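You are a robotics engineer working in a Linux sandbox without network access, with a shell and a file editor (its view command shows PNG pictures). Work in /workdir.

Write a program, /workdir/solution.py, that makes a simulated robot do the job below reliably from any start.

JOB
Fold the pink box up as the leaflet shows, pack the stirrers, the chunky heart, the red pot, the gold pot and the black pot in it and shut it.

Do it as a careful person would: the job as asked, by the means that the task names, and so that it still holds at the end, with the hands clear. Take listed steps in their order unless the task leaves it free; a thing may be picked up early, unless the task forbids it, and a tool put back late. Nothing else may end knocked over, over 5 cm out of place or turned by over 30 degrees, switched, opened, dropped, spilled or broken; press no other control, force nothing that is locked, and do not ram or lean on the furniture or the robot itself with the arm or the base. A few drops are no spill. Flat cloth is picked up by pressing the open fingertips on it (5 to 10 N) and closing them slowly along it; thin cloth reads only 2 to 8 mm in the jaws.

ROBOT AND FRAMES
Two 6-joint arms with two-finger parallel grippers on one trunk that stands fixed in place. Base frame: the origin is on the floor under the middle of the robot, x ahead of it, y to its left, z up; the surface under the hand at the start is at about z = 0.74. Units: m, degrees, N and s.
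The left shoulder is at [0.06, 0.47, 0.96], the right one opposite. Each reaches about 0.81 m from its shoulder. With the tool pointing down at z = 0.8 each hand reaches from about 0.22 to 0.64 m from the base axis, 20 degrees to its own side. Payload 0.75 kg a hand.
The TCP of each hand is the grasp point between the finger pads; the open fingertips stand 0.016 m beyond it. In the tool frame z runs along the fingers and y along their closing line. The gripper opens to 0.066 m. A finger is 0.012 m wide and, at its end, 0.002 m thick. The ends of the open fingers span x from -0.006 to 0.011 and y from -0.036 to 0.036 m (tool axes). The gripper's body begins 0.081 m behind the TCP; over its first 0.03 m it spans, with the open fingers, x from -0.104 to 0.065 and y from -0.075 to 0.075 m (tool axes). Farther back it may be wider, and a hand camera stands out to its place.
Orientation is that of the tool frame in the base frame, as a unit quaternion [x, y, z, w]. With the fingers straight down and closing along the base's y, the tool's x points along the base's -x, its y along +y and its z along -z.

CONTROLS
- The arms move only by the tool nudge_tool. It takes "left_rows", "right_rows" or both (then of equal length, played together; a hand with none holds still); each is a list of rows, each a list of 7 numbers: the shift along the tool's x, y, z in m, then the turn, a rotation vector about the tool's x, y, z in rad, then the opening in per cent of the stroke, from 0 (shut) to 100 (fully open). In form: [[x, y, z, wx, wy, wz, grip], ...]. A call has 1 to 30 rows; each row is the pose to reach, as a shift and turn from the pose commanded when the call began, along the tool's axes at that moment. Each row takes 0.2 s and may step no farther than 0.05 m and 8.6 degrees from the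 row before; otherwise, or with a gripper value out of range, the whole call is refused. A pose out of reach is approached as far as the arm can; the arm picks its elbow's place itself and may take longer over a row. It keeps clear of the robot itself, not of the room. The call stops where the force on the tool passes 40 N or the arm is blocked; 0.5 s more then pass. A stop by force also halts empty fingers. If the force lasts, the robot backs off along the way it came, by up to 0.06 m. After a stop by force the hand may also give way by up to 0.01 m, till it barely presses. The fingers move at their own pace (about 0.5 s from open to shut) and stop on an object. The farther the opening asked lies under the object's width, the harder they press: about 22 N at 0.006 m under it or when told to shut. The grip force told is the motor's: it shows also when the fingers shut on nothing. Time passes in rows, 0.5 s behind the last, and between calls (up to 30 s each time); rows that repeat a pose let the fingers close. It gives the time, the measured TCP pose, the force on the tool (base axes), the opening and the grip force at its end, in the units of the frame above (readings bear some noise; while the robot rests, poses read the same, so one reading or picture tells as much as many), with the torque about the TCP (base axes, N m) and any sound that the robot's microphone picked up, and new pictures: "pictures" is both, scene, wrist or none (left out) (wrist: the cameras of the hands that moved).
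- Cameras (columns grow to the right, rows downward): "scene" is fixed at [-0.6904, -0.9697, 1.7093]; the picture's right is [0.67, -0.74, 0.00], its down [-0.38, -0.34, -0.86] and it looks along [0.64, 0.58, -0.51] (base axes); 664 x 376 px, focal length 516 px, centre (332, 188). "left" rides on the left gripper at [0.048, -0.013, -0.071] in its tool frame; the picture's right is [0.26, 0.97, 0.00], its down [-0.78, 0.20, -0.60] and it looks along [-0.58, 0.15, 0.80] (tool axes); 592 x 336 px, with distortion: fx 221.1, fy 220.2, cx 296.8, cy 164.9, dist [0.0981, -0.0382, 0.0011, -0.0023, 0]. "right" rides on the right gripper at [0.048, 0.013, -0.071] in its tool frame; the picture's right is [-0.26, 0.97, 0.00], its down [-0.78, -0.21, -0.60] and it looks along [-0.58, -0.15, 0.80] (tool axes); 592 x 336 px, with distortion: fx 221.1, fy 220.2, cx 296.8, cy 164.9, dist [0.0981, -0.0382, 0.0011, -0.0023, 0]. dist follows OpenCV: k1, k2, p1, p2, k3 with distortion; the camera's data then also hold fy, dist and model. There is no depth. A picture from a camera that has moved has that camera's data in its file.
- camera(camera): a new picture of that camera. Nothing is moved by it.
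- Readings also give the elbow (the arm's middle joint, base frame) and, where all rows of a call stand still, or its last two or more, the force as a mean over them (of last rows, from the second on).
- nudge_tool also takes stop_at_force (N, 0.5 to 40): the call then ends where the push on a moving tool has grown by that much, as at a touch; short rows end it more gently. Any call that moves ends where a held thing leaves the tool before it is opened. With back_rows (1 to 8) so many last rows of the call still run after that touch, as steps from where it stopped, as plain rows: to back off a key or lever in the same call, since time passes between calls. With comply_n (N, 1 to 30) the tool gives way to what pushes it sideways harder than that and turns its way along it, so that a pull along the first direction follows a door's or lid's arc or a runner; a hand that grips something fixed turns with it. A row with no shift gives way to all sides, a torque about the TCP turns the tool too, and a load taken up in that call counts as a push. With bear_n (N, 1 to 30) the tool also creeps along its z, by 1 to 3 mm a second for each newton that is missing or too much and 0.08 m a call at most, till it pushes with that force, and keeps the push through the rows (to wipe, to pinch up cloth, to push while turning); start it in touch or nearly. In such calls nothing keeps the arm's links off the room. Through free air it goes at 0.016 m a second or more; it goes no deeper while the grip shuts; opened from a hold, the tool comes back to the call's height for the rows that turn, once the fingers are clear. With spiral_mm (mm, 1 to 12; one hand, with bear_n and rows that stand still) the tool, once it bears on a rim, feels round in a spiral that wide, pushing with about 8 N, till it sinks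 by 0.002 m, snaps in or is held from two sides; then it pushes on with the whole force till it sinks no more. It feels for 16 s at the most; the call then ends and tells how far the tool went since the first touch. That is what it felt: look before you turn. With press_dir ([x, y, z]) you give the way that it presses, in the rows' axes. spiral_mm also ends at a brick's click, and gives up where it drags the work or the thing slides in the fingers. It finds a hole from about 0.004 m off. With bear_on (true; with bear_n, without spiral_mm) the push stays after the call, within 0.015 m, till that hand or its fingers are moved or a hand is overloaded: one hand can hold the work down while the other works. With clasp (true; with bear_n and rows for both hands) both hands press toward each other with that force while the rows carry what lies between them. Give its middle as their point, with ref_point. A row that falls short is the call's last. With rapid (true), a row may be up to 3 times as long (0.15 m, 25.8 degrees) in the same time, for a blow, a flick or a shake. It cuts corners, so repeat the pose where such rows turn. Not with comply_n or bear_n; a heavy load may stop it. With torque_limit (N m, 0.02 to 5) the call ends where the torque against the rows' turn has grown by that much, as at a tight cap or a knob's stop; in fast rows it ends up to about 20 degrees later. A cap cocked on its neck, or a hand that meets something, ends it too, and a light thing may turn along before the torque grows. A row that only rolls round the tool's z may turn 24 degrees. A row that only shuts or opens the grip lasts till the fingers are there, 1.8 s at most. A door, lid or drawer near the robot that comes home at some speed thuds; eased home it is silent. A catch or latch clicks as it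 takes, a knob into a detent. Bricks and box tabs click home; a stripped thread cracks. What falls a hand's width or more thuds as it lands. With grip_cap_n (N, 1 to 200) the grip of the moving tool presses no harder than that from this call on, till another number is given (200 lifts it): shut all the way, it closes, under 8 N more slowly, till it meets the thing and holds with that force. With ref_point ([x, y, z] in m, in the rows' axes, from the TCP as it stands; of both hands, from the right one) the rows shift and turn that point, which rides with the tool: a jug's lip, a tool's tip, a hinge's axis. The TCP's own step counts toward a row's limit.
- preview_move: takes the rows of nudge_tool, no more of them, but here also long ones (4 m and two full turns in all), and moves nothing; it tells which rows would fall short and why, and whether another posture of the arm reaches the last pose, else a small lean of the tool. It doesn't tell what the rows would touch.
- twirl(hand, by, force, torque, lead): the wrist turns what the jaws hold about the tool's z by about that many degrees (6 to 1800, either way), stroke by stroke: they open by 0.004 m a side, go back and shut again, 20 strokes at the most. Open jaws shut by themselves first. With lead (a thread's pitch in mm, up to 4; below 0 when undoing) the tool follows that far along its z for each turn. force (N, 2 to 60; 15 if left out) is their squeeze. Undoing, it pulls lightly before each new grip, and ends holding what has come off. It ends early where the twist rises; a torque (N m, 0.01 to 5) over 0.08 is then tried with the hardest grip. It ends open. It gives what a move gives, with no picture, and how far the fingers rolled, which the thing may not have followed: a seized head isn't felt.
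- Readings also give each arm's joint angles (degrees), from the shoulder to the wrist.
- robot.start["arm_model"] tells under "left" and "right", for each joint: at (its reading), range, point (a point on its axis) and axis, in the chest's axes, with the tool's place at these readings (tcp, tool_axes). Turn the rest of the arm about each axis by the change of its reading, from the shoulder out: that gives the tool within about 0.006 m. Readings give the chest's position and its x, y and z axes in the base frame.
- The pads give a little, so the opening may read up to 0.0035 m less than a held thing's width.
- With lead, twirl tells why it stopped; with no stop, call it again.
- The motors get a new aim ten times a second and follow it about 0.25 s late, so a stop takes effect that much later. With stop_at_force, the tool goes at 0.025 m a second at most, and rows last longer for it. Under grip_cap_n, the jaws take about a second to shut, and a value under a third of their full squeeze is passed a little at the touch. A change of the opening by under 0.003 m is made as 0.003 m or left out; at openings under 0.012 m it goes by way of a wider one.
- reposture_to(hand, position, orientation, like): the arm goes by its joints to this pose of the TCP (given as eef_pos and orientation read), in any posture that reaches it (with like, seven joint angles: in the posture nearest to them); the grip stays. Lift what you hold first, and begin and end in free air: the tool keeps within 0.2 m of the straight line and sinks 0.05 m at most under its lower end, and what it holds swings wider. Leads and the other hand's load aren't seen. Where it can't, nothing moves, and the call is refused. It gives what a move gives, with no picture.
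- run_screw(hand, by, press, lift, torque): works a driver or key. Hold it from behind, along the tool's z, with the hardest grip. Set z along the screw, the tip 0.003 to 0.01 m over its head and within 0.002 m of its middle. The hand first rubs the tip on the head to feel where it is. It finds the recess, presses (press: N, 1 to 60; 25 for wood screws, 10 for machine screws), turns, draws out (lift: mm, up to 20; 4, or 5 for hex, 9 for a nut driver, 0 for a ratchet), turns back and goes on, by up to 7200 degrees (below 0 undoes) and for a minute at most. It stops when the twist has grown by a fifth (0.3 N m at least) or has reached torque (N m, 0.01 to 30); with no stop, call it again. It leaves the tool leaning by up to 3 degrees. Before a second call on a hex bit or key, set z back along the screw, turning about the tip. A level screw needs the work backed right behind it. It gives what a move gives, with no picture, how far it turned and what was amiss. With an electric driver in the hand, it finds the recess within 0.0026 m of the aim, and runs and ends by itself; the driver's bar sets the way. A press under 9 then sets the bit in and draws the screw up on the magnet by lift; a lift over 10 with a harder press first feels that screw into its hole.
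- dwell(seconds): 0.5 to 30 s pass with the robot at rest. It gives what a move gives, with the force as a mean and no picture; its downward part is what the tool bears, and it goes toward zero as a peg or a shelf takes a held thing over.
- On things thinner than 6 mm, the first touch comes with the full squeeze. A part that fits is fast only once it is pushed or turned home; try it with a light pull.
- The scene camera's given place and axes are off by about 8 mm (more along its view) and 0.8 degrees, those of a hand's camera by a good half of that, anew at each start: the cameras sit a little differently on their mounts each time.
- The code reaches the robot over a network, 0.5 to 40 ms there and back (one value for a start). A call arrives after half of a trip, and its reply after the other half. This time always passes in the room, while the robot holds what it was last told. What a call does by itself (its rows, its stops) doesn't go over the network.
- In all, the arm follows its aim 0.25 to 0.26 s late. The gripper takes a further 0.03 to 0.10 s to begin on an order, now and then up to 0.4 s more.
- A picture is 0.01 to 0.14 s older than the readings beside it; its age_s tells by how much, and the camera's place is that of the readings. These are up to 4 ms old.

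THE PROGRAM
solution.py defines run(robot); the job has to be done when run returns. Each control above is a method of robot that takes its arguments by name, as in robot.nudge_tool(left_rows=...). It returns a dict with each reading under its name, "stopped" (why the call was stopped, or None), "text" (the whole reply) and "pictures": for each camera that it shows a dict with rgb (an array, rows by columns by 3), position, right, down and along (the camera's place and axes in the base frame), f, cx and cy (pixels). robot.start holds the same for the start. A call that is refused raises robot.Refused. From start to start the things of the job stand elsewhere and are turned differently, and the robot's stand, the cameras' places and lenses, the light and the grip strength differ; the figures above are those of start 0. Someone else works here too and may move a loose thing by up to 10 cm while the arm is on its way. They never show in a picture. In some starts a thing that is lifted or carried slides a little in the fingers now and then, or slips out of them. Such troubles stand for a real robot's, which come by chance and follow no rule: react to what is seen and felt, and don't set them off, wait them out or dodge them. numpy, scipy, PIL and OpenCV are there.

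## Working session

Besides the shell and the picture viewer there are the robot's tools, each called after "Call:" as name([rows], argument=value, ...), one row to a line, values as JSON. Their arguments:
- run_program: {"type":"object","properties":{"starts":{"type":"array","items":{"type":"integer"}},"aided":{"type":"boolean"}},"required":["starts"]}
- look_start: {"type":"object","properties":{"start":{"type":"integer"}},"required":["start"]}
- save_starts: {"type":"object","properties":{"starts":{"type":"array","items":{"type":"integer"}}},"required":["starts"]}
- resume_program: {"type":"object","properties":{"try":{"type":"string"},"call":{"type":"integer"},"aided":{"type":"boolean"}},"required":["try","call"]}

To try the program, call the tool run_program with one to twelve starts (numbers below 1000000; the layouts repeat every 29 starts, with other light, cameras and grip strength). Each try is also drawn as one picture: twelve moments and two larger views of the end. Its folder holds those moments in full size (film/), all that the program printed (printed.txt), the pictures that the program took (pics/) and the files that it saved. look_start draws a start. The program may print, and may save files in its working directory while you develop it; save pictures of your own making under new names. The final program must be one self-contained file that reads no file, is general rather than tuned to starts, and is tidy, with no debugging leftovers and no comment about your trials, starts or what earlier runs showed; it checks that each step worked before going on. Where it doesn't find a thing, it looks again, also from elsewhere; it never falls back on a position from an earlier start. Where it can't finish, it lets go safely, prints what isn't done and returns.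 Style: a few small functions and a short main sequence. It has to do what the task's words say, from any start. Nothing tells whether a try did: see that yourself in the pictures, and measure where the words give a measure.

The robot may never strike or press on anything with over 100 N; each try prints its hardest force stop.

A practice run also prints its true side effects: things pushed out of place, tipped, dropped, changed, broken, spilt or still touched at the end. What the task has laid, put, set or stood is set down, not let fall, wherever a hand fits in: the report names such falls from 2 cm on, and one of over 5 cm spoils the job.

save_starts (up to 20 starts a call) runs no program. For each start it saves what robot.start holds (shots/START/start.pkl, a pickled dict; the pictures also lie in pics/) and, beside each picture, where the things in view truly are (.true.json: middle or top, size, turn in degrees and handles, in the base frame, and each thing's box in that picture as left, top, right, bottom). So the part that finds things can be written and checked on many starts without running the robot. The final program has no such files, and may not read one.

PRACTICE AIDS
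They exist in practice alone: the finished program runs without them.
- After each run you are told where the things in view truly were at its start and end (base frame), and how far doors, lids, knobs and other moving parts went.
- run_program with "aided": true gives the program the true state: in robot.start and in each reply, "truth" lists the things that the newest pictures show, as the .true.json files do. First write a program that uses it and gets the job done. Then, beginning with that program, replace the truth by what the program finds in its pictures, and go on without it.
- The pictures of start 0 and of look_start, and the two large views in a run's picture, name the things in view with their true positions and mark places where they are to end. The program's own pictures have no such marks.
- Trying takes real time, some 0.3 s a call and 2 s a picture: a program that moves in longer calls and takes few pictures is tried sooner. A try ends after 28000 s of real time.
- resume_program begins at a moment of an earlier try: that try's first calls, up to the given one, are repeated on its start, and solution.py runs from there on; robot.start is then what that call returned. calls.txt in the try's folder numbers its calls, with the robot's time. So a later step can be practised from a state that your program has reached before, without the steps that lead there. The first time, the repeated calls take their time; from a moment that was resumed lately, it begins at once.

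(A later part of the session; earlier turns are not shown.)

Call:
run_program(starts=[220,221,222,223,224,225,226,227,228,229,230,231])

```text
start 220: the program ran to its end; ended at 1566 s after 804 calls; force stops 0; side effects: none; picture: runs/127_start220/film.png
truly, at the start (base frame, m): pink box middle [0.367, -0.12, 0.741], turned 163.0 degrees; stirrers middle [0.55, 0.141, 0.748], turned -103.0 degrees; pink box inside top [0.367, -0.122, 0.743], turned 163.0 degrees; chunky heart middle [0.576, 0.313, 0.749], turned 178.0 degrees; red pot middle [0.38, 0.13, 0.755], turned -117.0 degrees; gold pot middle [0.315, 0.187, 0.755], turned 120.0 degrees; black pot middle [0.475, 0.199, 0.755], turned -55.0 degrees; pink box right side middle [0.25, -0.084, 0.741], turned to 0.0 degrees (shut 90.0, open 0.0); pink box front wall middle [0.4, -0.013, 0.741], turned to -0.0 degrees (shut 90.0, open 0.0); pink box right front ear middle [0.284, 0.023, 0.741], turned to -0.0 degrees (shut 90.0, open 0.0); pink box back wall middle [0.334, -0.227, 0.741], turned to -0.0 degrees (shut 90.0, open 0.0); pink box wall top middle [0.409, 0.015, 0.741], turned to -0.0 degrees (shut 90.0, open 0.0); pink box right back ear middle [0.218, -0.191, 0.741], turned to 0.0 degrees (shut 90.0, open 0.0); pink box inner wall middle [0.417, 0.042, 0.741], turned to -0.0 degrees (shut 90.0, open 0.0); pink box left side middle [0.484, -0.156, 0.741], turned to 0.0 degrees (shut 90.0, open 0.0); pink box left front ear middle [0.517, -0.048, 0.741], turned to -0.0 degrees (shut 90.0, open 0.0)
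truly, at the end (base frame, m): pink box back wall middle [0.363, -0.156, 0.767], turned to 87.7 degrees (shut 90.0, open 0.0); pink box lid middle [0.362, -0.075, 0.789], turned to 94.6 degrees (shut 90.0, open 0.0); pink box wall top middle [0.362, 0.015, 0.793], turned to 88.8 degrees (shut 90.0, open 0.0); pink box right lid wing middle [0.271, -0.073, 0.769], turned to 93.1 degrees (shut 90.0, open 0.0); pink box right side middle [0.266, -0.068, 0.767], turned to 89.7 degrees (shut 90.0, open 0.0); pink box front wall middle [0.362, 0.019, 0.767], turned to 89.4 degrees (shut 90.0, open 0.0); pink box inner wall middle [0.362, 0.012, 0.768], turned to 90.4 degrees (shut 90.0, open 0.0); pink box left side middle [0.459, -0.068, 0.767], turned to 89.7 degrees (shut 90.0, open 0.0)
truly, parts that move: pink box right side turns from 90 (shut) to 0 (open) degrees: 0 at the start, 0 to 135.1 on the way, 89.7 at the end; pink box front wall turns from 90 (shut) to 0 (open) degrees: -0 at the start, -1.3 to 92.1 on the way, 89.4 at the end; pink box right front ear turns from 90 (shut) to 0 (open) degrees: -0 at the start, -1.5 to 147.8 on the way, 89.6 at the end; pink box back wall turns from 90 (shut) to 0 (open) degrees: -0 at the start, -0.8 to 90.5 on the way, 87.7 at the end; pink box wall top turns from 90 (shut) to 0 (open) degrees: -0 at the start, -0.3 to 92.1 on the way, 88.8 at the end; pink box right back ear turns from 90 (shut) to 0 (open) degrees: 0 at the start, -1.5 to 148.1 on the way, 89.5 at the end; pink box inner wall turns from 90 (shut) to 0 (open) degrees: -0 at the start, -0.8 to 109.9 on the way, 90.4 at the end; pink box left side turns from 90 (shut) to 0 (open) degrees: 0 at the start, 0 to 142.3 on the way, 89.7 at the end

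start 221: the program ran to its end; ended at 1498 s after 752 calls; force stops 0; side effects: none; picture: runs/127_start221/film.png
truly, at the start (base frame, m): pink box middle [0.412, -0.142, 0.741], turned -169.0 degrees; stirrers middle [0.283, 0.28, 0.748], turned -72.0 degrees; pink box inside top [0.412, -0.144, 0.743], turned -169.0 degrees; chunky heart middle [0.376, 0.243, 0.749], turned -104.0 degrees; red pot middle [0.318, 0.14, 0.755], turned -164.0 degrees; gold pot middle [0.58, 0.227, 0.755], turned 98.0 degrees; black pot middle [0.396, 0.155, 0.755], turned -22.0 degrees; pink box right front ear middle [0.271, -0.054, 0.741], turned to -0.0 degrees (shut 90.0, open 0.0); pink box right side middle [0.292, -0.165, 0.741], turned to 0.0 degrees (shut 90.0, open 0.0); pink box front wall middle [0.391, -0.032, 0.741], turned to -0.0 degrees (shut 90.0, open 0.0); pink box wall top middle [0.386, -0.003, 0.741], turned to -0.0 degrees (shut 90.0, open 0.0); pink box inner wall middle [0.381, 0.024, 0.741], turned to -0.0 degrees (shut 90.0, open 0.0); pink box right back ear middle [0.312, -0.274, 0.741], turned to 0.0 degrees (shut 90.0, open 0.0); pink box left front ear middle [0.511, -0.009, 0.741], turned to -0.0 degrees (shut 90.0, open 0.0); pink box back wall middle [0.432, -0.253, 0.741], turned to -0.0 degrees (shut 90.0, open 0.0); pink box left side middle [0.532, -0.12, 0.741], turned to 0.0 degrees (shut 90.0, open 0.0)
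truly, at the end (base frame, m): pink box back wall middle [0.377, -0.148, 0.767], turned to 87.7 degrees (shut 90.0, open 0.0); pink box lid middle [0.376, -0.068, 0.789], turned to 94.7 degrees (shut 90.0, open 0.0); pink box wall top middle [0.375, 0.023, 0.793], turned to 90.1 degrees (shut 90.0, open 0.0); pink box right lid wing middle [0.283, -0.066, 0.769], turned to 88.0 degrees (shut 90.0, open 0.0); pink box right side middle [0.279, -0.062, 0.767], turned to 89.7 degrees (shut 90.0, open 0.0); pink box front wall middle [0.375, 0.026, 0.767], turned to 89.4 degrees (shut 90.0, open 0.0); pink box inner wall middle [0.375, 0.019, 0.767], turned to 89.1 degrees (shut 90.0, open 0.0); pink box left side middle [0.473, -0.059, 0.767], turned to 89.7 degrees (shut 90.0, open 0.0)
truly, parts that move: pink box right front ear turns from 90 (shut) to 0 (open) degrees: -0 at the start, -0.5 to 147.9 on the way, 89.6 at the end; pink box right side turns from 90 (shut) to 0 (open) degrees: 0 at the start, 0 to 132.6 on the way, 89.7 at the end; pink box front wall turns from 90 (shut) to 0 (open) degrees: -0 at the start, -1.3 to 91.6 on the way, 89.4 at the end; pink box wall top turns from 90 (shut) to 0 (open) degrees: -0 at the start, -0.5 to 93.6 on the way, 90.1 at the end; pink box inner wall turns from 90 (shut) to 0 (open) degrees: -0 at the start, -1.2 to 110.3 on the way, 89.1 at the end; pink box right back ear turns from 90 (shut) to 0 (open) degrees: 0 at the start, 0 to 148.5 on the way, 89.5 at the end; pink box left front ear turns from 90 (shut) to 0 (open) degrees: -0 at the start, -16.2 to 146.6 on the way, 89.6 at the end; pink box back wall turns from 90 (shut) to 0 (open) degrees: -0 at the start, -1.4 to 90.5 on the way, 87.7 at the end

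start 222: the program ran to its end; ended at 1498 s after 760 calls; force stops 0; side effects: none; picture: runs/127_start222/film.png
truly, at the start (base frame, m): pink box middle [0.397, -0.094, 0.741], turned 152.0 degrees; stirrers middle [0.526, 0.32, 0.748], turned 136.0 degrees; pink box inside top [0.396, -0.095, 0.743], turned 152.0 degrees; chunky heart middle [0.501, 0.216, 0.749], turned -38.0 degrees; red pot middle [0.421, 0.242, 0.755], turned 65.0 degrees; gold pot middle [0.396, 0.323, 0.755], turned -111.0 degrees; black pot middle [0.333, 0.239, 0.755], turned -169.0 degrees; pink box right side middle [0.289, -0.037, 0.741], turned to 0.0 degrees (shut 90.0, open 0.0); pink box right front ear middle [0.341, 0.063, 0.741], turned to -0.0 degrees (shut 90.0, open 0.0); pink box front wall middle [0.449, 0.005, 0.741], turned to -0.0 degrees (shut 90.0, open 0.0); pink box wall top middle [0.463, 0.031, 0.741], turned to -0.0 degrees (shut 90.0, open 0.0); pink box right back ear middle [0.237, -0.136, 0.741], turned to 0.0 degrees (shut 90.0, open 0.0); pink box back wall middle [0.344, -0.193, 0.741], turned to -0.0 degrees (shut 90.0, open 0.0); pink box inner wall middle [0.476, 0.056, 0.741], turned to -0.0 degrees (shut 90.0, open 0.0); pink box left side middle [0.505, -0.151, 0.741], turned to 0.0 degrees (shut 90.0, open 0.0); pink box left front ear middle [0.557, -0.052, 0.741], turned to -0.0 degrees (shut 90.0, open 0.0)
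truly, at the end (base frame, m): pink box middle [0.368, -0.068, 0.741], turned -180.0 degrees; pink box back wall middle [0.368, -0.156, 0.767], turned to 87.7 degrees (shut 90.0, open 0.0); pink box lid middle [0.368, -0.075, 0.789], turned to 94.6 degrees (shut 90.0, open 0.0); pink box wall top middle [0.368, 0.015, 0.793], turned to 89.6 degrees (shut 90.0, open 0.0); pink box right lid wing middle [0.275, -0.073, 0.769], turned to 88.0 degrees (shut 90.0, open 0.0); pink box right side middle [0.271, -0.068, 0.767], turned to 89.6 degrees (shut 90.0, open 0.0); pink box front wall middle [0.368, 0.019, 0.767], turned to 89.5 degrees (shut 90.0, open 0.0); pink box inner wall middle [0.368, 0.012, 0.767], turned to 90.1 degrees (shut 90.0, open 0.0); pink box left side middle [0.464, -0.068, 0.767], turned to 89.6 degrees (shut 90.0, open 0.0)
truly, parts that move: pink box right side turns from 90 (shut) to 0 (open) degrees: 0 at the start, 0 to 130.1 on the way, 89.6 at the end; pink box right front ear turns from 90 (shut) to 0 (open) degrees: -0 at the start, -0.7 to 147.9 on the way, 89.6 at the end; pink box front wall turns from 90 (shut) to 0 (open) degrees: -0 at the start, -1.3 to 90.6 on the way, 89.5 at the end; pink box wall top turns from 90 (shut) to 0 (open) degrees: -0 at the start, -0.5 to 92.7 on the way, 89.6 at the end; pink box right back ear turns from 90 (shut) to 0 (open) degrees: 0 at the start, 0 to 148.2 on the way, 89.5 at the end; pink box back wall turns from 90 (shut) to 0 (open) degrees: -0 at the start, -1 to 90.5 on the way, 87.7 at the end; pink box inner wall turns from 90 (shut) to 0 (open) degrees: -0 at the start, -1.2 to 109.7 on the way, 90.1 at the end; pink box left side turns from 90 (shut) to 0 (open) degrees: 0 at the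 start, 0 to 145.3 on the way, 89.6 at the end

start 223: the program ran to its end; ended at 1519 s after 761 calls; force stops 0; side effects: none; picture: runs/127_start223/film.png
truly, at the start (base frame, m): pink box middle [0.382, -0.135, 0.741], turned 173.0 degrees; stirrers middle [0.476, 0.175, 0.748], turned -93.0 degrees; pink box inside top [0.382, -0.137, 0.743], turned 173.0 degrees; chunky heart middle [0.579, 0.203, 0.749], turned -89.0 degrees; red pot middle [0.386, 0.18, 0.755], turned -136.0 degrees; gold pot middle [0.303, 0.199, 0.755], turned -81.0 degrees; black pot middle [0.461, 0.333, 0.755], turned 150.0 degrees; pink box right front ear middle [0.276, -0.008, 0.741], turned to -0.0 degrees (shut 90.0, open 0.0); pink box right side middle [0.261, -0.12, 0.741], turned to 0.0 degrees (shut 90.0, open 0.0); pink box front wall middle [0.397, -0.024, 0.741], turned to -0.0 degrees (shut 90.0, open 0.0); pink box wall top middle [0.4, 0.005, 0.741], turned to -0.0 degrees (shut 90.0, open 0.0); pink box inner wall middle [0.404, 0.033, 0.741], turned to -0.0 degrees (shut 90.0, open 0.0); pink box right back ear middle [0.247, -0.23, 0.741], turned to 0.0 degrees (shut 90.0, open 0.0); pink box back wall middle [0.368, -0.246, 0.741], turned to -0.0 degrees (shut 90.0, open 0.0); pink box left front ear middle [0.518, -0.039, 0.741], turned to -0.0 degrees (shut 90.0, open 0.0); pink box left side middle [0.504, -0.15, 0.741], turned to 0.0 degrees (shut 90.0, open 0.0)
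truly, at the end (base frame, m): pink box middle [0.374, -0.069, 0.741], turned 180.0 degrees; pink box back wall middle [0.373, -0.157, 0.767], turned to 87.9 degrees (shut 90.0, open 0.0); pink box lid middle [0.374, -0.076, 0.789], turned to 94.4 degrees (shut 90.0, open 0.0); pink box wall top middle [0.375, 0.014, 0.793], turned to 88.1 degrees (shut 90.0, open 0.0); pink box right lid wing middle [0.281, -0.073, 0.769], turned to 88.0 degrees (shut 90.0, open 0.0); pink box right side middle [0.277, -0.068, 0.767], turned to 89.6 degrees (shut 90.0, open 0.0); pink box front wall middle [0.375, 0.018, 0.767], turned to 89.4 degrees (shut 90.0, open 0.0); pink box inner wall middle [0.375, 0.01, 0.768], turned to 91.1 degrees (shut 90.0, open 0.0); pink box left side middle [0.471, -0.07, 0.767], turned to 89.6 degrees (shut 90.0, open 0.0)
truly, parts that move: pink box right front ear turns from 90 (shut) to 0 (open) degrees: -0 at the start, -0.3 to 147.8 on the way, 89.6 at the end; pink box right side turns from 90 (shut) to 0 (open) degrees: 0 at the start, 0 to 130.7 on the way, 89.6 at the end; pink box front wall turns from 90 (shut) to 0 (open) degrees: -0 at the start, -2.5 to 90.7 on the way, 89.4 at the end; pink box wall top turns from 90 (shut) to 0 (open) degrees: -0 at the start, -0.5 to 92.1 on the way, 88.1 at the end; pink box inner wall turns from 90 (shut) to 0 (open) degrees: -0 at the start, -1.2 to 109.8 on the way, 91.1 at the end; pink box right back ear turns from 90 (shut) to 0 (open) degrees: 0 at the start, 0 to 148.5 on the way, 89.5 at the end; pink box back wall turns from 90 (shut) to 0 (open) degrees: -0 at the start, -1.7 to 90.5 on the way, 87.9 at the end; pink box left front ear turns from 90 (shut) to 0 (open) degrees: -0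 at the start, -17.7 to 145.7 on the way, 89.6 at the end

start 224: the program ran to its end; ended at 1459 s after 742 calls; force stops 0; side effects: none; picture: runs/127_start224/film.png
truly, at the start (base frame, m): pink box middle [0.367, -0.062, 0.741], turned -170.0 degrees; stirrers middle [0.573, 0.274, 0.748], turned -46.0 degrees; pink box inside top [0.367, -0.063, 0.743], turned -170.0 degrees; chunky heart middle [0.314, 0.34, 0.749], turned -118.0 degrees; red pot middle [0.424, 0.228, 0.755], turned -118.0 degrees; gold pot middle [0.506, 0.387, 0.755], turned -175.0 degrees; black pot middle [0.434, 0.357, 0.755], turned 2.0 degrees; pink box right front ear middle [0.227, 0.029, 0.741], turned to -0.0 degrees (shut 90.0, open 0.0); pink box front wall middle [0.348, 0.049, 0.741], turned to -0.0 degrees (shut 90.0, open 0.0); pink box wall top middle [0.343, 0.078, 0.741], turned to -0.0 degrees (shut 90.0, open 0.0); pink box inner wall middle [0.338, 0.106, 0.741], turned to -0.0 degrees (shut 90.0, open 0.0); pink box right side middle [0.246, -0.082, 0.741], turned to 0.0 degrees (shut 90.0, open 0.0); pink box left front ear middle [0.468, 0.07, 0.741], turned to -0.0 degrees (shut 90.0, open 0.0); pink box left side middle [0.487, -0.041, 0.741], turned to 0.0 degrees (shut 90.0, open 0.0); pink box right back ear middle [0.265, -0.192, 0.741], turned to 0.0 degrees (shut 90.0, open 0.0); pink box back wall middle [0.386, -0.172, 0.741], turned to -0.0 degrees (shut 90.0, open 0.0)
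truly, at the end (base frame, m): pink box back wall middle [0.368, -0.155, 0.767], turned to 87.7 degrees (shut 90.0, open 0.0); pink box lid middle [0.369, -0.074, 0.789], turned to 94.7 degrees (shut 90.0, open 0.0); pink box wall top middle [0.371, 0.017, 0.792], turned to 91.5 degrees (shut 90.0, open 0.0); pink box right lid wing middle [0.277, -0.07, 0.769], turned to 88.3 degrees (shut 90.0, open 0.0); pink box right side middle [0.273, -0.066, 0.767], turned to 89.7 degrees (shut 90.0, open 0.0); pink box front wall middle [0.371, 0.02, 0.767], turned to 89.4 degrees (shut 90.0, open 0.0); pink box inner wall middle [0.371, 0.013, 0.767], turned to 87.8 degrees (shut 90.0, open 0.0); pink box left side middle [0.466, -0.068, 0.767], turned to 89.7 degrees (shut 90.0, open 0.0)
truly, parts that move: pink box right front ear turns from 90 (shut) to 0 (open) degrees: -0 at the start, -0.7 to 148.3 on the way, 89.6 at the end; pink box front wall turns from 90 (shut) to 0 (open) degrees: -0 at the start, -1 to 90.8 on the way, 89.4 at the end; pink box wall top turns from 90 (shut) to 0 (open) degrees: -0 at the start, -0.4 to 95.3 on the way, 91.5 at the end; pink box inner wall turns from 90 (shut) to 0 (open) degrees: -0 at the start, -1 to 109.3 on the way, 87.8 at the end; pink box right side turns from 90 (shut) to 0 (open) degrees: 0 at the start, 0 to 134.3 on the way, 89.7 at the end; pink box left front ear turns from 90 (shut) to 0 (open) degrees: -0 at the start, -17.1 to 146.5 on the way, 89.6 at the end; pink box left side turns from 90 (shut) to 0 (open) degrees: 0 at the start, 0 to 142.1 on the way, 89.7 at the end; pink box right back ear turns from 90 (shut) to 0 (open) degrees: 0 at the start, -0.8 to 148.3 on the way, 89.5 at the end

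start 225: the program ran to its end; ended at 1532 s after 775 calls; force stops 0; side effects: none; picture: runs/127_start225/film.png
truly, at the start (base frame, m): pink box middle [0.432, -0.062, 0.741], turned -177.0 degrees; stirrers middle [0.599, 0.216, 0.748], turned 51.0 degrees; pink box inside top [0.432, -0.064, 0.743], turned -177.0 degrees; chunky heart middle [0.286, 0.36, 0.749], turned -172.0 degrees; red pot middle [0.298, 0.287, 0.755], turned 29.0 degrees; gold pot middle [0.418, 0.201, 0.755], turned 38.0 degrees; black pot middle [0.494, 0.382, 0.755], turned -77.0 degrees; pink box right side middle [0.31, -0.069, 0.741], turned to 0.0 degrees (shut 90.0, open 0.0); pink box right front ear middle [0.304, 0.043, 0.741], turned to -0.0 degrees (shut 90.0, open 0.0); pink box front wall middle [0.425, 0.05, 0.741], turned to -0.0 degrees (shut 90.0, open 0.0); pink box right back ear middle [0.316, -0.18, 0.741], turned to 0.0 degrees (shut 90.0, open 0.0); pink box wall top middle [0.424, 0.079, 0.741], turned to -0.0 degrees (shut 90.0, open 0.0); pink box inner wall middle [0.422, 0.107, 0.741], turned to -0.0 degrees (shut 90.0, open 0.0); pink box back wall middle [0.438, -0.174, 0.741], turned to -0.0 degrees (shut 90.0, open 0.0); pink box left side middle [0.554, -0.055, 0.741], turned to 0.0 degrees (shut 90.0, open 0.0); pink box right lid wing middle [0.332, -0.291, 0.741], turned to 0.0 degrees (shut 90.0, open 0.0)
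truly, at the end (base frame, m): pink box middle [0.372, -0.064, 0.741], turned 180.0 degrees; pink box back wall middle [0.371, -0.151, 0.767], turned to 87.7 degrees (shut 90.0, open 0.0); pink box wall top middle [0.372, 0.02, 0.793], turned to 88.9 degrees (shut 90.0, open 0.0); pink box lid middle [0.372, -0.071, 0.789], turned to 94.6 degrees (shut 90.0, open 0.0); pink box right lid wing middle [0.28, -0.067, 0.769], turned to 91.5 degrees (shut 90.0, open 0.0); pink box front wall middle [0.372, 0.023, 0.767], turned to 89.4 degrees (shut 90.0, open 0.0); pink box right side middle [0.275, -0.063, 0.767], turned to 89.7 degrees (shut 90.0, open 0.0); pink box inner wall middle [0.372, 0.016, 0.768], turned to 90.3 degrees (shut 90.0, open 0.0); pink box left side middle [0.468, -0.064, 0.767], turned to 89.7 degrees (shut 90.0, open 0.0)
truly, parts that move: pink box right side turns from 90 (shut) to 0 (open) degrees: 0 at the start, 0 to 128.9 on the way, 89.7 at the end; pink box right front ear turns from 90 (shut) to 0 (open) degrees: -0 at the start, -0.2 to 147.7 on the way, 89.6 at the end; pink box front wall turns from 90 (shut) to 0 (open) degrees: -0 at the start, -1.8 to 90.6 on the way, 89.4 at the end; pink box right back ear turns from 90 (shut) to 0 (open) degrees: 0 at the start, 0 to 148.1 on the way, 89.5 at the end; pink box wall top turns from 90 (shut) to 0 (open) degrees: -0 at the start, -0.4 to 92.6 on the way, 88.9 at the end; pink box inner wall turns from 90 (shut) to 0 (open) degrees: -0 at the start, -1.1 to 110 on the way, 90.3 at the end; pink box back wall turns from 90 (shut) to 0 (open) degrees: -0 at the start, -1.5 to 90.5 on the way, 87.7 at the end; pink box left side turns from 90 (shut) to 0 (open) degrees: 0 at the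 start, 0 to 145 on the way, 89.7 at the end

start 226: the program ran to its end; ended at 1504 s after 775 calls; force stops 0; side effects: none; picture: runs/127_start226/film.png
truly, at the start (base frame, m): pink box middle [0.323, -0.031, 0.741], turned -162.0 degrees; stirrers middle [0.295, 0.382, 0.748], turned 143.0 degrees; pink box inside top [0.323, -0.033, 0.743], turned -162.0 degrees; chunky heart middle [0.417, 0.205, 0.749], turned 7.0 degrees; red pot middle [0.348, 0.23, 0.755], turned 169.0 degrees; gold pot middle [0.281, 0.216, 0.755], turned 59.0 degrees; black pot middle [0.509, 0.165, 0.755], turned 74.0 degrees; pink box right side middle [0.207, -0.069, 0.741], turned to 0.0 degrees (shut 90.0, open 0.0); pink box front wall middle [0.288, 0.076, 0.741], turned to -0.0 degrees (shut 90.0, open 0.0); pink box back wall middle [0.358, -0.138, 0.741], turned to -0.0 degrees (shut 90.0, open 0.0); pink box wall top middle [0.279, 0.103, 0.741], turned to -0.0 degrees (shut 90.0, open 0.0); pink box right back ear middle [0.241, -0.175, 0.741], turned to 0.0 degrees (shut 90.0, open 0.0); pink box left side middle [0.439, 0.007, 0.741], turned to 0.0 degrees (shut 90.0, open 0.0); pink box inner wall middle [0.271, 0.13, 0.741], turned to -0.0 degrees (shut 90.0, open 0.0); pink box left front ear middle [0.404, 0.114, 0.741], turned to -0.0 degrees (shut 90.0, open 0.0); pink box left back ear middle [0.473, -0.1, 0.741], turned to 0.0 degrees (shut 90.0, open 0.0)
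truly, at the end (base frame, m): pink box back wall middle [0.374, -0.16, 0.767], turned to 87.7 degrees (shut 90.0, open 0.0); pink box lid middle [0.374, -0.079, 0.789], turned to 94.6 degrees (shut 90.0, open 0.0); pink box wall top middle [0.375, 0.011, 0.793], turned to 84.6 degrees (shut 90.0, open 0.0); pink box right lid wing middle [0.283, -0.076, 0.769], turned to 91.8 degrees (shut 90.0, open 0.0); pink box right side middle [0.278, -0.071, 0.767], turned to 89.7 degrees (shut 90.0, open 0.0); pink box front wall middle [0.375, 0.015, 0.767], turned to 89.5 degrees (shut 90.0, open 0.0); pink box inner wall middle [0.375, 0.007, 0.768], turned to 94.6 degrees (shut 90.0, open 0.0); pink box left side middle [0.471, -0.073, 0.767], turned to 89.7 degrees (shut 90.0, open 0.0)
truly, parts that move: pink box right side turns from 90 (shut) to 0 (open) degrees: 0 at the start, 0 to 129.7 on the way, 89.7 at the end; pink box front wall turns from 90 (shut) to 0 (open) degrees: -0 at the start, -1.5 to 94.6 on the way, 89.5 at the end; pink box back wall turns from 90 (shut) to 0 (open) degrees: -0 at the start, -0.9 to 90.5 on the way, 87.7 at the end; pink box wall top turns from 90 (shut) to 0 (open) degrees: -0 at the start, -0.5 to 89.3 on the way, 84.6 at the end; pink box right back ear turns from 90 (shut) to 0 (open) degrees: 0 at the start, 0 to 148.4 on the way, 89.5 at the end; pink box left side turns from 90 (shut) to 0 (open) degrees: 0 at the start, 0 to 143.5 on the way, 89.7 at the end; pink box inner wall turns from 90 (shut) to 0 (open) degrees: -0 at the start, -1.2 to 124.4 on the way, 94.6 at the end; pink box left front ear turns from 90 (shut) to 0 (open) degrees: -0 at the start, -20.6 to 146.2 on the way, 89.6 at the end

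start 227: the program ran to its end; ended at 1450 s after 739 calls; force stops 1, the hardest at 40 N; side effects: none; picture: runs/127_start227/film.png
truly, at the start (base frame, m): pink box middle [0.445, -0.126, 0.741], turned 177.0 degrees; stirrers middle [0.348, 0.21, 0.748], turned 32.0 degrees; pink box inside top [0.445, -0.127, 0.743], turned 177.0 degrees; chunky heart middle [0.381, 0.343, 0.749], turned -120.0 degrees; red pot middle [0.494, 0.247, 0.755], turned -8.0 degrees; gold pot middle [0.567, 0.196, 0.755], turned 80.0 degrees; black pot middle [0.466, 0.134, 0.755], turned -113.0 degrees; pink box right front ear middle [0.329, -0.007, 0.741], turned to -0.0 degrees (shut 90.0, open 0.0); pink box right side middle [0.323, -0.12, 0.741], turned to 0.0 degrees (shut 90.0, open 0.0); pink box front wall middle [0.451, -0.014, 0.741], turned to -0.0 degrees (shut 90.0, open 0.0); pink box wall top middle [0.452, 0.015, 0.741], turned to -0.0 degrees (shut 90.0, open 0.0); pink box inner wall middle [0.453, 0.044, 0.741], turned to -0.0 degrees (shut 90.0, open 0.0); pink box right back ear middle [0.318, -0.231, 0.741], turned to 0.0 degrees (shut 90.0, open 0.0); pink box back wall middle [0.44, -0.238, 0.741], turned to -0.0 degrees (shut 90.0, open 0.0); pink box left front ear middle [0.573, -0.019, 0.741], turned to -0.0 degrees (shut 90.0, open 0.0); pink box left side middle [0.567, -0.132, 0.741], turned to 0.0 degrees (shut 90.0, open 0.0)
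truly, at the end (base frame, m): pink box back wall middle [0.371, -0.159, 0.767], turned to 87.9 degrees (shut 90.0, open 0.0); pink box lid middle [0.371, -0.078, 0.789], turned to 94.4 degrees (shut 90.0, open 0.0); pink box wall top middle [0.371, 0.013, 0.793], turned to 88.5 degrees (shut 90.0, open 0.0); pink box right lid wing middle [0.28, -0.075, 0.769], turned to 94.1 degrees (shut 90.0, open 0.0); pink box right side middle [0.274, -0.071, 0.767], turned to 89.6 degrees (shut 90.0, open 0.0); pink box front wall middle [0.371, 0.016, 0.767], turned to 89.4 degrees (shut 90.0, open 0.0); pink box inner wall middle [0.371, 0.009, 0.768], turned to 90.7 degrees (shut 90.0, open 0.0); pink box left side middle [0.468, -0.071, 0.767], turned to 89.6 degrees (shut 90.0, open 0.0)
truly, parts that move: pink box right front ear turns from 90 (shut) to 0 (open) degrees: -0 at the start, -0.5 to 147.8 on the way, 89.6 at the end; pink box right side turns from 90 (shut) to 0 (open) degrees: 0 at the start, 0 to 122.7 on the way, 89.6 at the end; pink box front wall turns from 90 (shut) to 0 (open) degrees: -0 at the start, -1.7 to 90.7 on the way, 89.4 at the end; pink box wall top turns from 90 (shut) to 0 (open) degrees: -0 at the start, -0.3 to 92.3 on the way, 88.5 at the end; pink box inner wall turns from 90 (shut) to 0 (open) degrees: -0 at the start, -0.8 to 110 on the way, 90.7 at the end; pink box right back ear turns from 90 (shut) to 0 (open) degrees: 0 at the start, 0 to 148.1 on the way, 89.8 at the end; pink box back wall turns from 90 (shut) to 0 (open) degrees: -0 at the start, -0.6 to 90.5 on the way, 87.9 at the end; pink box left front ear turns from 90 (shut) to 0 (open) degrees: -0 at the start, -18.8 to 146.2 on the way, 89.6 at the end

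start 228: the program ran to its end; ended at 1518 s after 771 calls; force stops 0; side effects: none; picture: runs/127_start228/film.png
truly, at the start (base frame, m): pink box middle [0.377, -0.043, 0.741], turned -170.0 degrees; stirrers middle [0.579, 0.313, 0.748], turned -80.0 degrees; pink box inside top [0.378, -0.045, 0.743], turned -170.0 degrees; chunky heart middle [0.443, 0.277, 0.749], turned -122.0 degrees; red pot middle [0.353, 0.252, 0.755], turned -69.0 degrees; gold pot middle [0.283, 0.216, 0.755], turned -89.0 degrees; black pot middle [0.57, 0.146, 0.755], turned -161.0 degrees; pink box right side middle [0.257, -0.065, 0.741], turned to 0.0 degrees (shut 90.0, open 0.0); pink box front wall middle [0.357, 0.067, 0.741], turned to -0.0 degrees (shut 90.0, open 0.0); pink box back wall middle [0.397, -0.154, 0.741], turned to -0.0 degrees (shut 90.0, open 0.0); pink box wall top middle [0.352, 0.096, 0.741], turned to -0.0 degrees (shut 90.0, open 0.0); pink box right front ear middle [0.237, 0.046, 0.741], turned to -0.0 degrees (shut 90.0, open 0.0); pink box left side middle [0.498, -0.021, 0.741], turned to 0.0 degrees (shut 90.0, open 0.0); pink box right back ear middle [0.277, -0.175, 0.741], turned to 0.0 degrees (shut 90.0, open 0.0); pink box inner wall middle [0.347, 0.124, 0.741], turned to -0.0 degrees (shut 90.0, open 0.0); pink box left front ear middle [0.477, 0.089, 0.741], turned to -0.0 degrees (shut 90.0, open 0.0)
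truly, at the end (base frame, m): pink box back wall middle [0.373, -0.152, 0.767], turned to 87.7 degrees (shut 90.0, open 0.0); pink box lid middle [0.375, -0.071, 0.789], turned to 94.6 degrees (shut 90.0, open 0.0); pink box wall top middle [0.376, 0.019, 0.793], turned to 88.2 degrees (shut 90.0, open 0.0); pink box right lid wing middle [0.283, -0.067, 0.769], turned to 91.1 degrees (shut 90.0, open 0.0); pink box right side middle [0.278, -0.063, 0.767], turned to 89.6 degrees (shut 90.0, open 0.0); pink box front wall middle [0.376, 0.022, 0.767], turned to 89.4 degrees (shut 90.0, open 0.0); pink box inner wall middle [0.376, 0.015, 0.768], turned to 91.0 degrees (shut 90.0, open 0.0); pink box left side middle [0.471, -0.066, 0.767], turned to 89.7 degrees (shut 90.0, open 0.0)
truly, parts that move: pink box right side turns from 90 (shut) to 0 (open) degrees: 0 at the start, 0 to 126.3 on the way, 89.6 at the end; pink box front wall turns from 90 (shut) to 0 (open) degrees: -0 at the start, -1.7 to 90.9 on the way, 89.4 at the end; pink box back wall turns from 90 (shut) to 0 (open) degrees: -0 at the start, -1.4 to 90.5 on the way, 87.7 at the end; pink box wall top turns from 90 (shut) to 0 (open) degrees: -0 at the start, -0.5 to 91.5 on the way, 88.2 at the end; pink box right front ear turns from 90 (shut) to 0 (open) degrees: -0 at the start, -0 to 148.2 on the way, 89.6 at the end; pink box left side turns from 90 (shut) to 0 (open) degrees: 0 at the start, 0 to 141 on the way, 89.7 at the end; pink box right back ear turns from 90 (shut) to 0 (open) degrees: 0 at the start, 0 to 148.6 on the way, 89.5 at the end; pink box inner wall turns from 90 (shut) to 0 (open) degrees: -0 at the start, -1 to 110.3 on the way, 91 at the end

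start 229: the program ran to its end; ended at 1511 s after 756 calls; force stops 0; side effects: none; picture: runs/127_start229/film.png
truly, at the start (base frame, m): pink box middle [0.392, -0.074, 0.741], turned -164.0 degrees; stirrers middle [0.555, 0.223, 0.748], turned -125.0 degrees; pink box inside top [0.393, -0.075, 0.743], turned -164.0 degrees; chunky heart middle [0.59, 0.353, 0.749], turned 159.0 degrees; red pot middle [0.455, 0.277, 0.755], turned 61.0 degrees; gold pot middle [0.353, 0.39, 0.755], turned -25.0 degrees; black pot middle [0.3, 0.181, 0.755], turned 94.0 degrees; pink box front wall middle [0.362, 0.034, 0.741], turned to -0.0 degrees (shut 90.0, open 0.0); pink box wall top middle [0.354, 0.062, 0.741], turned to -0.0 degrees (shut 90.0, open 0.0); pink box inner wall middle [0.346, 0.089, 0.741], turned to -0.0 degrees (shut 90.0, open 0.0); pink box left front ear middle [0.479, 0.068, 0.741], turned to -0.0 degrees (shut 90.0, open 0.0); pink box right side middle [0.275, -0.107, 0.741], turned to 0.0 degrees (shut 90.0, open 0.0); pink box left side middle [0.51, -0.04, 0.741], turned to 0.0 degrees (shut 90.0, open 0.0); pink box back wall middle [0.423, -0.182, 0.741], turned to -0.0 degrees (shut 90.0, open 0.0); pink box right back ear middle [0.306, -0.215, 0.741], turned to 0.0 degrees (shut 90.0, open 0.0); pink box left back ear middle [0.54, -0.148, 0.741], turned to 0.0 degrees (shut 90.0, open 0.0)
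truly, at the end (base frame, m): pink box back wall middle [0.373, -0.153, 0.767], turned to 87.7 degrees (shut 90.0, open 0.0); pink box lid middle [0.373, -0.072, 0.789], turned to 94.7 degrees (shut 90.0, open 0.0); pink box wall top middle [0.373, 0.018, 0.792], turned to 91.2 degrees (shut 90.0, open 0.0); pink box right lid wing middle [0.28, -0.07, 0.769], turned to 88.8 degrees (shut 90.0, open 0.0); pink box right side middle [0.276, -0.065, 0.767], turned to 89.7 degrees (shut 90.0, open 0.0); pink box front wall middle [0.373, 0.022, 0.767], turned to 89.5 degrees (shut 90.0, open 0.0); pink box inner wall middle [0.373, 0.015, 0.767], turned to 89.2 degrees (shut 90.0, open 0.0); pink box left side middle [0.469, -0.065, 0.767], turned to 89.7 degrees (shut 90.0, open 0.0)
truly, parts that move: pink box front wall turns from 90 (shut) to 0 (open) degrees: -0 at the start, -2.1 to 92.1 on the way, 89.5 at the end; pink box wall top turns from 90 (shut) to 0 (open) degrees: -0 at the start, -0.5 to 93.6 on the way, 91.2 at the end; pink box inner wall turns from 90 (shut) to 0 (open) degrees: -0 at the start, -1.2 to 109.7 on the way, 89.2 at the end; pink box left front ear turns from 90 (shut) to 0 (open) degrees: -0 at the start, -17.4 to 146.4 on the way, 89.6 at the end; pink box right side turns from 90 (shut) to 0 (open) degrees: 0 at the start, 0 to 131.5 on the way, 89.7 at the end; pink box left side turns from 90 (shut) to 0 (open) degrees: 0 at the start, 0 to 142.3 on the way, 89.7 at the end; pink box back wall turns from 90 (shut) to 0 (open) degrees: -0 at the start, -1.5 to 90.5 on the way, 87.7 at the end; pink box right back ear turns from 90 (shut) to 0 (open) degrees: 0 at the start, 0 to 148.9 on the way, 89.5 at the end

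start 230: the program ran to its end; ended at 1501 s after 775 calls; force stops 0; side effects: none; picture: runs/127_start230/film.png
truly, at the start (base frame, m): pink box middle [0.392, -0.148, 0.741], turned 147.0 degrees; stirrers middle [0.327, 0.296, 0.748], turned -102.0 degrees; pink box inside top [0.391, -0.149, 0.743], turned 147.0 degrees; chunky heart middle [0.308, 0.107, 0.749], turned 110.0 degrees; red pot middle [0.441, 0.251, 0.755], turned -84.0 degrees; gold pot middle [0.506, 0.173, 0.755], turned -167.0 degrees; black pot middle [0.389, 0.181, 0.755], turned 131.0 degrees; pink box right side middle [0.29, -0.081, 0.741], turned to 0.0 degrees (shut 90.0, open 0.0); pink box right front ear middle [0.351, 0.013, 0.741], turned to -0.0 degrees (shut 90.0, open 0.0); pink box right back ear middle [0.229, -0.174, 0.741], turned to 0.0 degrees (shut 90.0, open 0.0); pink box front wall middle [0.454, -0.054, 0.741], turned to -0.0 degrees (shut 90.0, open 0.0); pink box back wall middle [0.331, -0.242, 0.741], turned to -0.0 degrees (shut 90.0, open 0.0); pink box wall top middle [0.469, -0.029, 0.741], turned to -0.0 degrees (shut 90.0, open 0.0); pink box inner wall middle [0.485, -0.006, 0.741], turned to -0.0 degrees (shut 90.0, open 0.0); pink box right lid wing middle [0.177, -0.273, 0.741], turned to 0.0 degrees (shut 90.0, open 0.0); pink box left side middle [0.494, -0.214, 0.741], turned to 0.0 degrees (shut 90.0, open 0.0)
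truly, at the end (base frame, m): pink box back wall middle [0.374, -0.156, 0.767], turned to 87.7 degrees (shut 90.0, open 0.0); pink box lid middle [0.374, -0.076, 0.789], turned to 94.6 degrees (shut 90.0, open 0.0); pink box wall top middle [0.374, 0.015, 0.793], turned to 90.2 degrees (shut 90.0, open 0.0); pink box right lid wing middle [0.281, -0.074, 0.769], turned to 88.0 degrees (shut 90.0, open 0.0); pink box right side middle [0.277, -0.069, 0.767], turned to 89.7 degrees (shut 90.0, open 0.0); pink box front wall middle [0.374, 0.018, 0.767], turned to 89.4 degrees (shut 90.0, open 0.0); pink box inner wall middle [0.374, 0.011, 0.767], turned to 89.1 degrees (shut 90.0, open 0.0); pink box left side middle [0.471, -0.068, 0.767], turned to 89.7 degrees (shut 90.0, open 0.0)
truly, parts that move: pink box right side turns from 90 (shut) to 0 (open) degrees: 0 at the start, 0 to 132.2 on the way, 89.7 at the end; pink box right front ear turns from 90 (shut) to 0 (open) degrees: -0 at the start, -0.8 to 147.2 on the way, 89.6 at the end; pink box right back ear turns from 90 (shut) to 0 (open) degrees: 0 at the start, -0.8 to 147.7 on the way, 89.5 at the end; pink box front wall turns from 90 (shut) to 0 (open) degrees: -0 at the start, -1.1 to 90.7 on the way, 89.4 at the end; pink box back wall turns from 90 (shut) to 0 (open) degrees: -0 at the start, -1.6 to 90.5 on the way, 87.7 at the end; pink box wall top turns from 90 (shut) to 0 (open) degrees: -0 at the start, -0.3 to 93.7 on the way, 90.2 at the end; pink box inner wall turns from 90 (shut) to 0 (open) degrees: -0 at the start, -0.9 to 109.9 on the way, 89.1 at the end; pink box right lid wing turns from 90 (shut) to 0 (open) degrees: 0 at the start, 0 to 149.1 on the way, 88 at the end

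start 231: the program ran to its end; ended at 1481 s after 755 calls; force stops 0; side effects: none; picture: runs/127_start231/film.png
truly, at the start (base frame, m): pink box middle [0.439, -0.119, 0.741], turned -170.0 degrees; stirrers middle [0.624, 0.24, 0.748], turned -56.0 degrees; pink box inside top [0.439, -0.121, 0.743], turned -170.0 degrees; chunky heart middle [0.537, 0.171, 0.749], turned 75.0 degrees; red pot middle [0.303, 0.234, 0.755], turned -9.0 degrees; gold pot middle [0.391, 0.181, 0.755], turned -136.0 degrees; black pot middle [0.487, 0.267, 0.755], turned -178.0 degrees; pink box right front ear middle [0.3, -0.029, 0.741], turned to -0.0 degrees (shut 90.0, open 0.0); pink box right side middle [0.318, -0.14, 0.741], turned to 0.0 degrees (shut 90.0, open 0.0); pink box front wall middle [0.42, -0.009, 0.741], turned to -0.0 degrees (shut 90.0, open 0.0); pink box wall top middle [0.415, 0.02, 0.741], turned to -0.0 degrees (shut 90.0, open 0.0); pink box inner wall middle [0.41, 0.048, 0.741], turned to -0.0 degrees (shut 90.0, open 0.0); pink box right back ear middle [0.337, -0.25, 0.741], turned to 0.0 degrees (shut 90.0, open 0.0); pink box back wall middle [0.457, -0.23, 0.741], turned to -0.0 degrees (shut 90.0, open 0.0); pink box left front ear middle [0.54, 0.012, 0.741], turned to -0.0 degrees (shut 90.0, open 0.0); pink box left side middle [0.559, -0.099, 0.741], turned to 0.0 degrees (shut 90.0, open 0.0)
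truly, at the end (base frame, m): pink box back wall middle [0.382, -0.157, 0.767], turned to 87.7 degrees (shut 90.0, open 0.0); pink box lid middle [0.383, -0.076, 0.789], turned to 94.6 degrees (shut 90.0, open 0.0); pink box wall top middle [0.383, 0.014, 0.793], turned to 88.4 degrees (shut 90.0, open 0.0); pink box right lid wing middle [0.292, -0.073, 0.769], turned to 94.8 degrees (shut 90.0, open 0.0); pink box right side middle [0.286, -0.069, 0.767], turned to 89.7 degrees (shut 90.0, open 0.0); pink box front wall middle [0.383, 0.018, 0.767], turned to 89.4 degrees (shut 90.0, open 0.0); pink box inner wall middle [0.383, 0.011, 0.768], turned to 90.8 degrees (shut 90.0, open 0.0); pink box left side middle [0.479, -0.07, 0.767], turned to 89.7 degrees (shut 90.0, open 0.0)
truly, parts that move: pink box right front ear turns from 90 (shut) to 0 (open) degrees: -0 at the start, -0.7 to 148 on the way, 89.6 at the end; pink box right side turns from 90 (shut) to 0 (open) degrees: 0 at the start, 0 to 123.9 on the way, 89.7 at the end; pink box front wall turns from 90 (shut) to 0 (open) degrees: -0 at the start, -2.4 to 91.2 on the way, 89.4 at the end; pink box wall top turns from 90 (shut) to 0 (open) degrees: -0 at the start, -0.4 to 91.8 on the way, 88.4 at the end; pink box inner wall turns from 90 (shut) to 0 (open) degrees: -0 at the start, -1.2 to 110 on the way, 90.8 at the end; pink box right back ear turns from 90 (shut) to 0 (open) degrees: 0 at the start, 0 to 148.1 on the way, 89.5 at the end; pink box back wall turns from 90 (shut) to 0 (open) degrees: -0 at the start, -1.6 to 90.5 on the way, 87.7 at the end; pink box left front ear turns from 90 (shut) to 0 (open) degrees: -0 at the start, -12.7 to 146.6 on the way, 89.6 at the end
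```

```bash
cd /workdir; cp solution.py tmp/final_ok_127.py; cp -r v3 tmp/v3_127; wc -c runs/127_*/printed.txt | head -13; python3 tmp/chk2.py '127_*' 4; cp tmp/m.png tmp/m1.png; python3 tmp/chk.py '127_*'; sed -n '/^def raise_front/,/^def on_lid/p' v3/3_fold.py
```

```text
0 runs/127_start220/printed.txt
0 runs/127_start221/printed.txt
0 runs/127_start222/printed.txt
0 runs/127_start223/printed.txt
0 runs/127_start224/printed.txt
0 runs/127_start225/printed.txt
0 runs/127_start226/printed.txt
0 runs/127_start227/printed.txt
0 runs/127_start228/printed.txt
0 runs/127_start229/printed.txt
0 runs/127_start230/printed.txt
0 runs/127_start231/printed.txt
0 total
def raise_front(rig, box):
    for _ in range(3):
        put_back(rig, box, *EAR_PLACE)
        crease(rig, box, "wall top", 9, 36)
        pin(rig, rig.right, box.place, (0, 0.03), -Y, 25)
        lift_front(rig, box.look(rig.left, FRONT_VIEW))
        unpin(rig, rig.right)
        rig.park(rig.left)
        box.look(rig.right, CREASE_VIEWS["wall top"], *either("front wall", (0, 20, 40, 55)))
        if box.angles["front wall"] > 35:
            return
    raise Trouble("the front wall does not stay up")


def hold_near_wall(rig, frame):
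    """The right hand stands the near side wall up, as a stop for the front wall, and presses the box down by it."""
    grip = hand_at(frame @ pose(ry(np.radians(3)), [0.0965, 0, 0]), [0, 0.04, 0.022], slant(-Y, 8), -X)
    rig.swing(rig.right, raised(grip, 0.08), gap=0.054)
    rig.go(rig.right, grip)
    rig.go(rig.right, grip, gap=0, grip_cap_n=200)
    rig.press(rig.right, -15 * Z)


def astride_front(frame, inward, height, lean, gap):
    """The left hand with its leading fingertip inside the front crease and above the table, all in mm."""
    tilt = rx(np.radians(lean))
    return hand_at(frame, [-0.07, inward / 1000 - 0.0865, height / 1000], tilt @ slant(-X, 10), tilt @ -Y, -gap / 2000)


def roll_over(rig, frame, hooked):
    """The left hand's leading finger lays the inner wall over and down while the other one backs the front wall.

    An inner wall that is `hooked` over already is taken from above. The hand ends pinching both walls; this tells
    whether they lie together."""
    def through(*steps, push=0, speed=0.003):
        for step in steps:
            rig.insist(arm, astride_front(frame, *step), gap=[step[3] / 1000], speed=speed, push=-push * Z)
        tru(rig, f"   roll {steps[-1][:2]} {(arm.tip(frame, -arm.gap / 2)[1:] * 1e3 + [86.5, 0]).round()} {arm.gap} {arm.squeeze} {arm.force}")  # DEV

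    arm = rig.left
    if hooked:
        rig.swing(arm, astride_front(frame, -15, 140, 38, 66), gap=STROKE)
        through((-15, 78, 38, 66), (30, 76, 38, 66), (44, 72, 34, 58), speed=0.006)
    else:
        rig.swing(arm, astride_front(frame, -92, 140, 25, 60), gap=0.06)
        through((-92, 76, 25, 60), (-70, 76, 25, 60), (-45, 84, 25, 60), (-14, 94, 25, 60), speed=0.02)
        through((5, 94, 25, 60), (22, 88, 25, 60), (33, 76, 25, 60))
    through((35, 62, 25, 54), (34, 50, 25, 45), push=10)
    for push in (10, 16, 22):
        through((33, 34, 22, 40), (33, 33, 22, 40), push=push)
        if arm.tip(frame, -arm.gap / 2)[2] < 0.038:
            break
    through((31, 22, 14, 35), (26, 15, 8, 29), (15, 13, 0, 18), push=4)
    for lift in (0, 3, 6):
        rig.insist(arm, astride_front(frame, 8, 13, 0, 9), rows=3, gap=0, grip_cap_n=200, push=lift * Z)
        rig.wait(4)
        tru(rig, f"   pinched {arm.gap} {arm.tip(frame)}")  # DEV
        if arm.gap < 0.011:
            return True
    return False


def seat_tabs(rig, pinch, top):
    """Under the right hand's press, the left hand's pinch slides the tabs over their slots and lets them drop in."""
    rig.insist(rig.left, pinch, rows=4, gap=0)
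    for force in (8, 0, -6):
        rig.insist(rig.right, top, rows=4, push=-force * Z)
        if rig.left.gap < 0.0089:
            break
    rig.insist(rig.right, top, rows=4, push=-31 * Z)
    rig.insist(rig.left, pinch, rows=5, gap=0.014)


def press_tabs(rig, frame):
    """The right hand presses on the double wall's ridge, which it finds by how deep it sinks, till both tabs click."""
    def top(height):
        return hand_at(frame, [0.08, ridge, height], slant(-Y, 20) + slant(-X, 18) + Z, -X - 0.4 * Y)

    left, right = rig.arms
    pinch, ridge = left.aim, -0.0815
    rig.swing(right, top(0.08), gap=0)
    for _ in range(8):
        rig.insist(right, top(0.064), push=0 * Z)
        rig.insist(left, pinch, rows=3, gap=0.013, push=0 * Z)
        st(rig, frame, "loose")  # DEV
        for force in (4, 16, 30):
            rig.insist(right, top(0.055), rows=4, push=-force * Z)
        st(rig, frame, "pressed")  # DEV
        _, y, z = right.tip(frame)
        if z < 0.048:
            rig.insist(right, raised(right.tool(), 0.068 - z), push=0 * Z)
        else:
            seat_tabs(rig, pinch, top(0.055))
            st(rig, frame, "open")  # DEV
            if rig.clicks >= 2:
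                rig.insist(left, pinch, gap=0.02)
                rig.insist(right, top(0.053), rows=4, push=-33 * Z)
                st(rig, frame, "free")  # DEV
                break
        if z < 0.0535:
            ridge += -0.0025 if y > ridge + 0.006 else 0.002
    unpin(rig, right)


def roll_inner_wall(rig, box):
    closed = {"front wall": 90, "wall top": 92, "inner wall": 87, "left side": 90, "right side": 90}
    sprung = [{"front wall": 53, "wall top": top, "inner wall": inner, "left side": 77, "right side": 77}
              for top, inner in ((15, 0), (40, 12), (45, 35), (40, 65))]
    for _ in range(3):
        frame = slide_box(rig, box, *ROLL_PLACE)
        hold_near_wall(rig, frame)
        hooked = box.angles["wall top"] + box.angles.get("inner wall", 0) > 45
        pinched = roll_over(rig, box.look(rig.left, FRONT_VIEW, {"right side": 87}), hooked)
        rig.go(rig.right, rig.right.aim, gap=0.04, push=0 * Z)
        rig.go(rig.right, raised(rig.right.aim, 0.1))
        if pinched:
            press_tabs(rig, frame)
        rig.go(rig.left, rig.left.aim, gap=0.05)
        rig.park(rig.left)
        box.look(rig.right, CREASE_VIEWS["wall top"], closed, *sprung)
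        if rig.clicks >= 2 and box.angles["front wall"] > 82:
            box.angles.update(closed)
            return
    raise Trouble("the inner wall's tabs do not click home")


# ----------------------------------------------------------------------------------------- the back wall and the lid

def on_lid(back, lid, along, out=0.0, flap=None):
```

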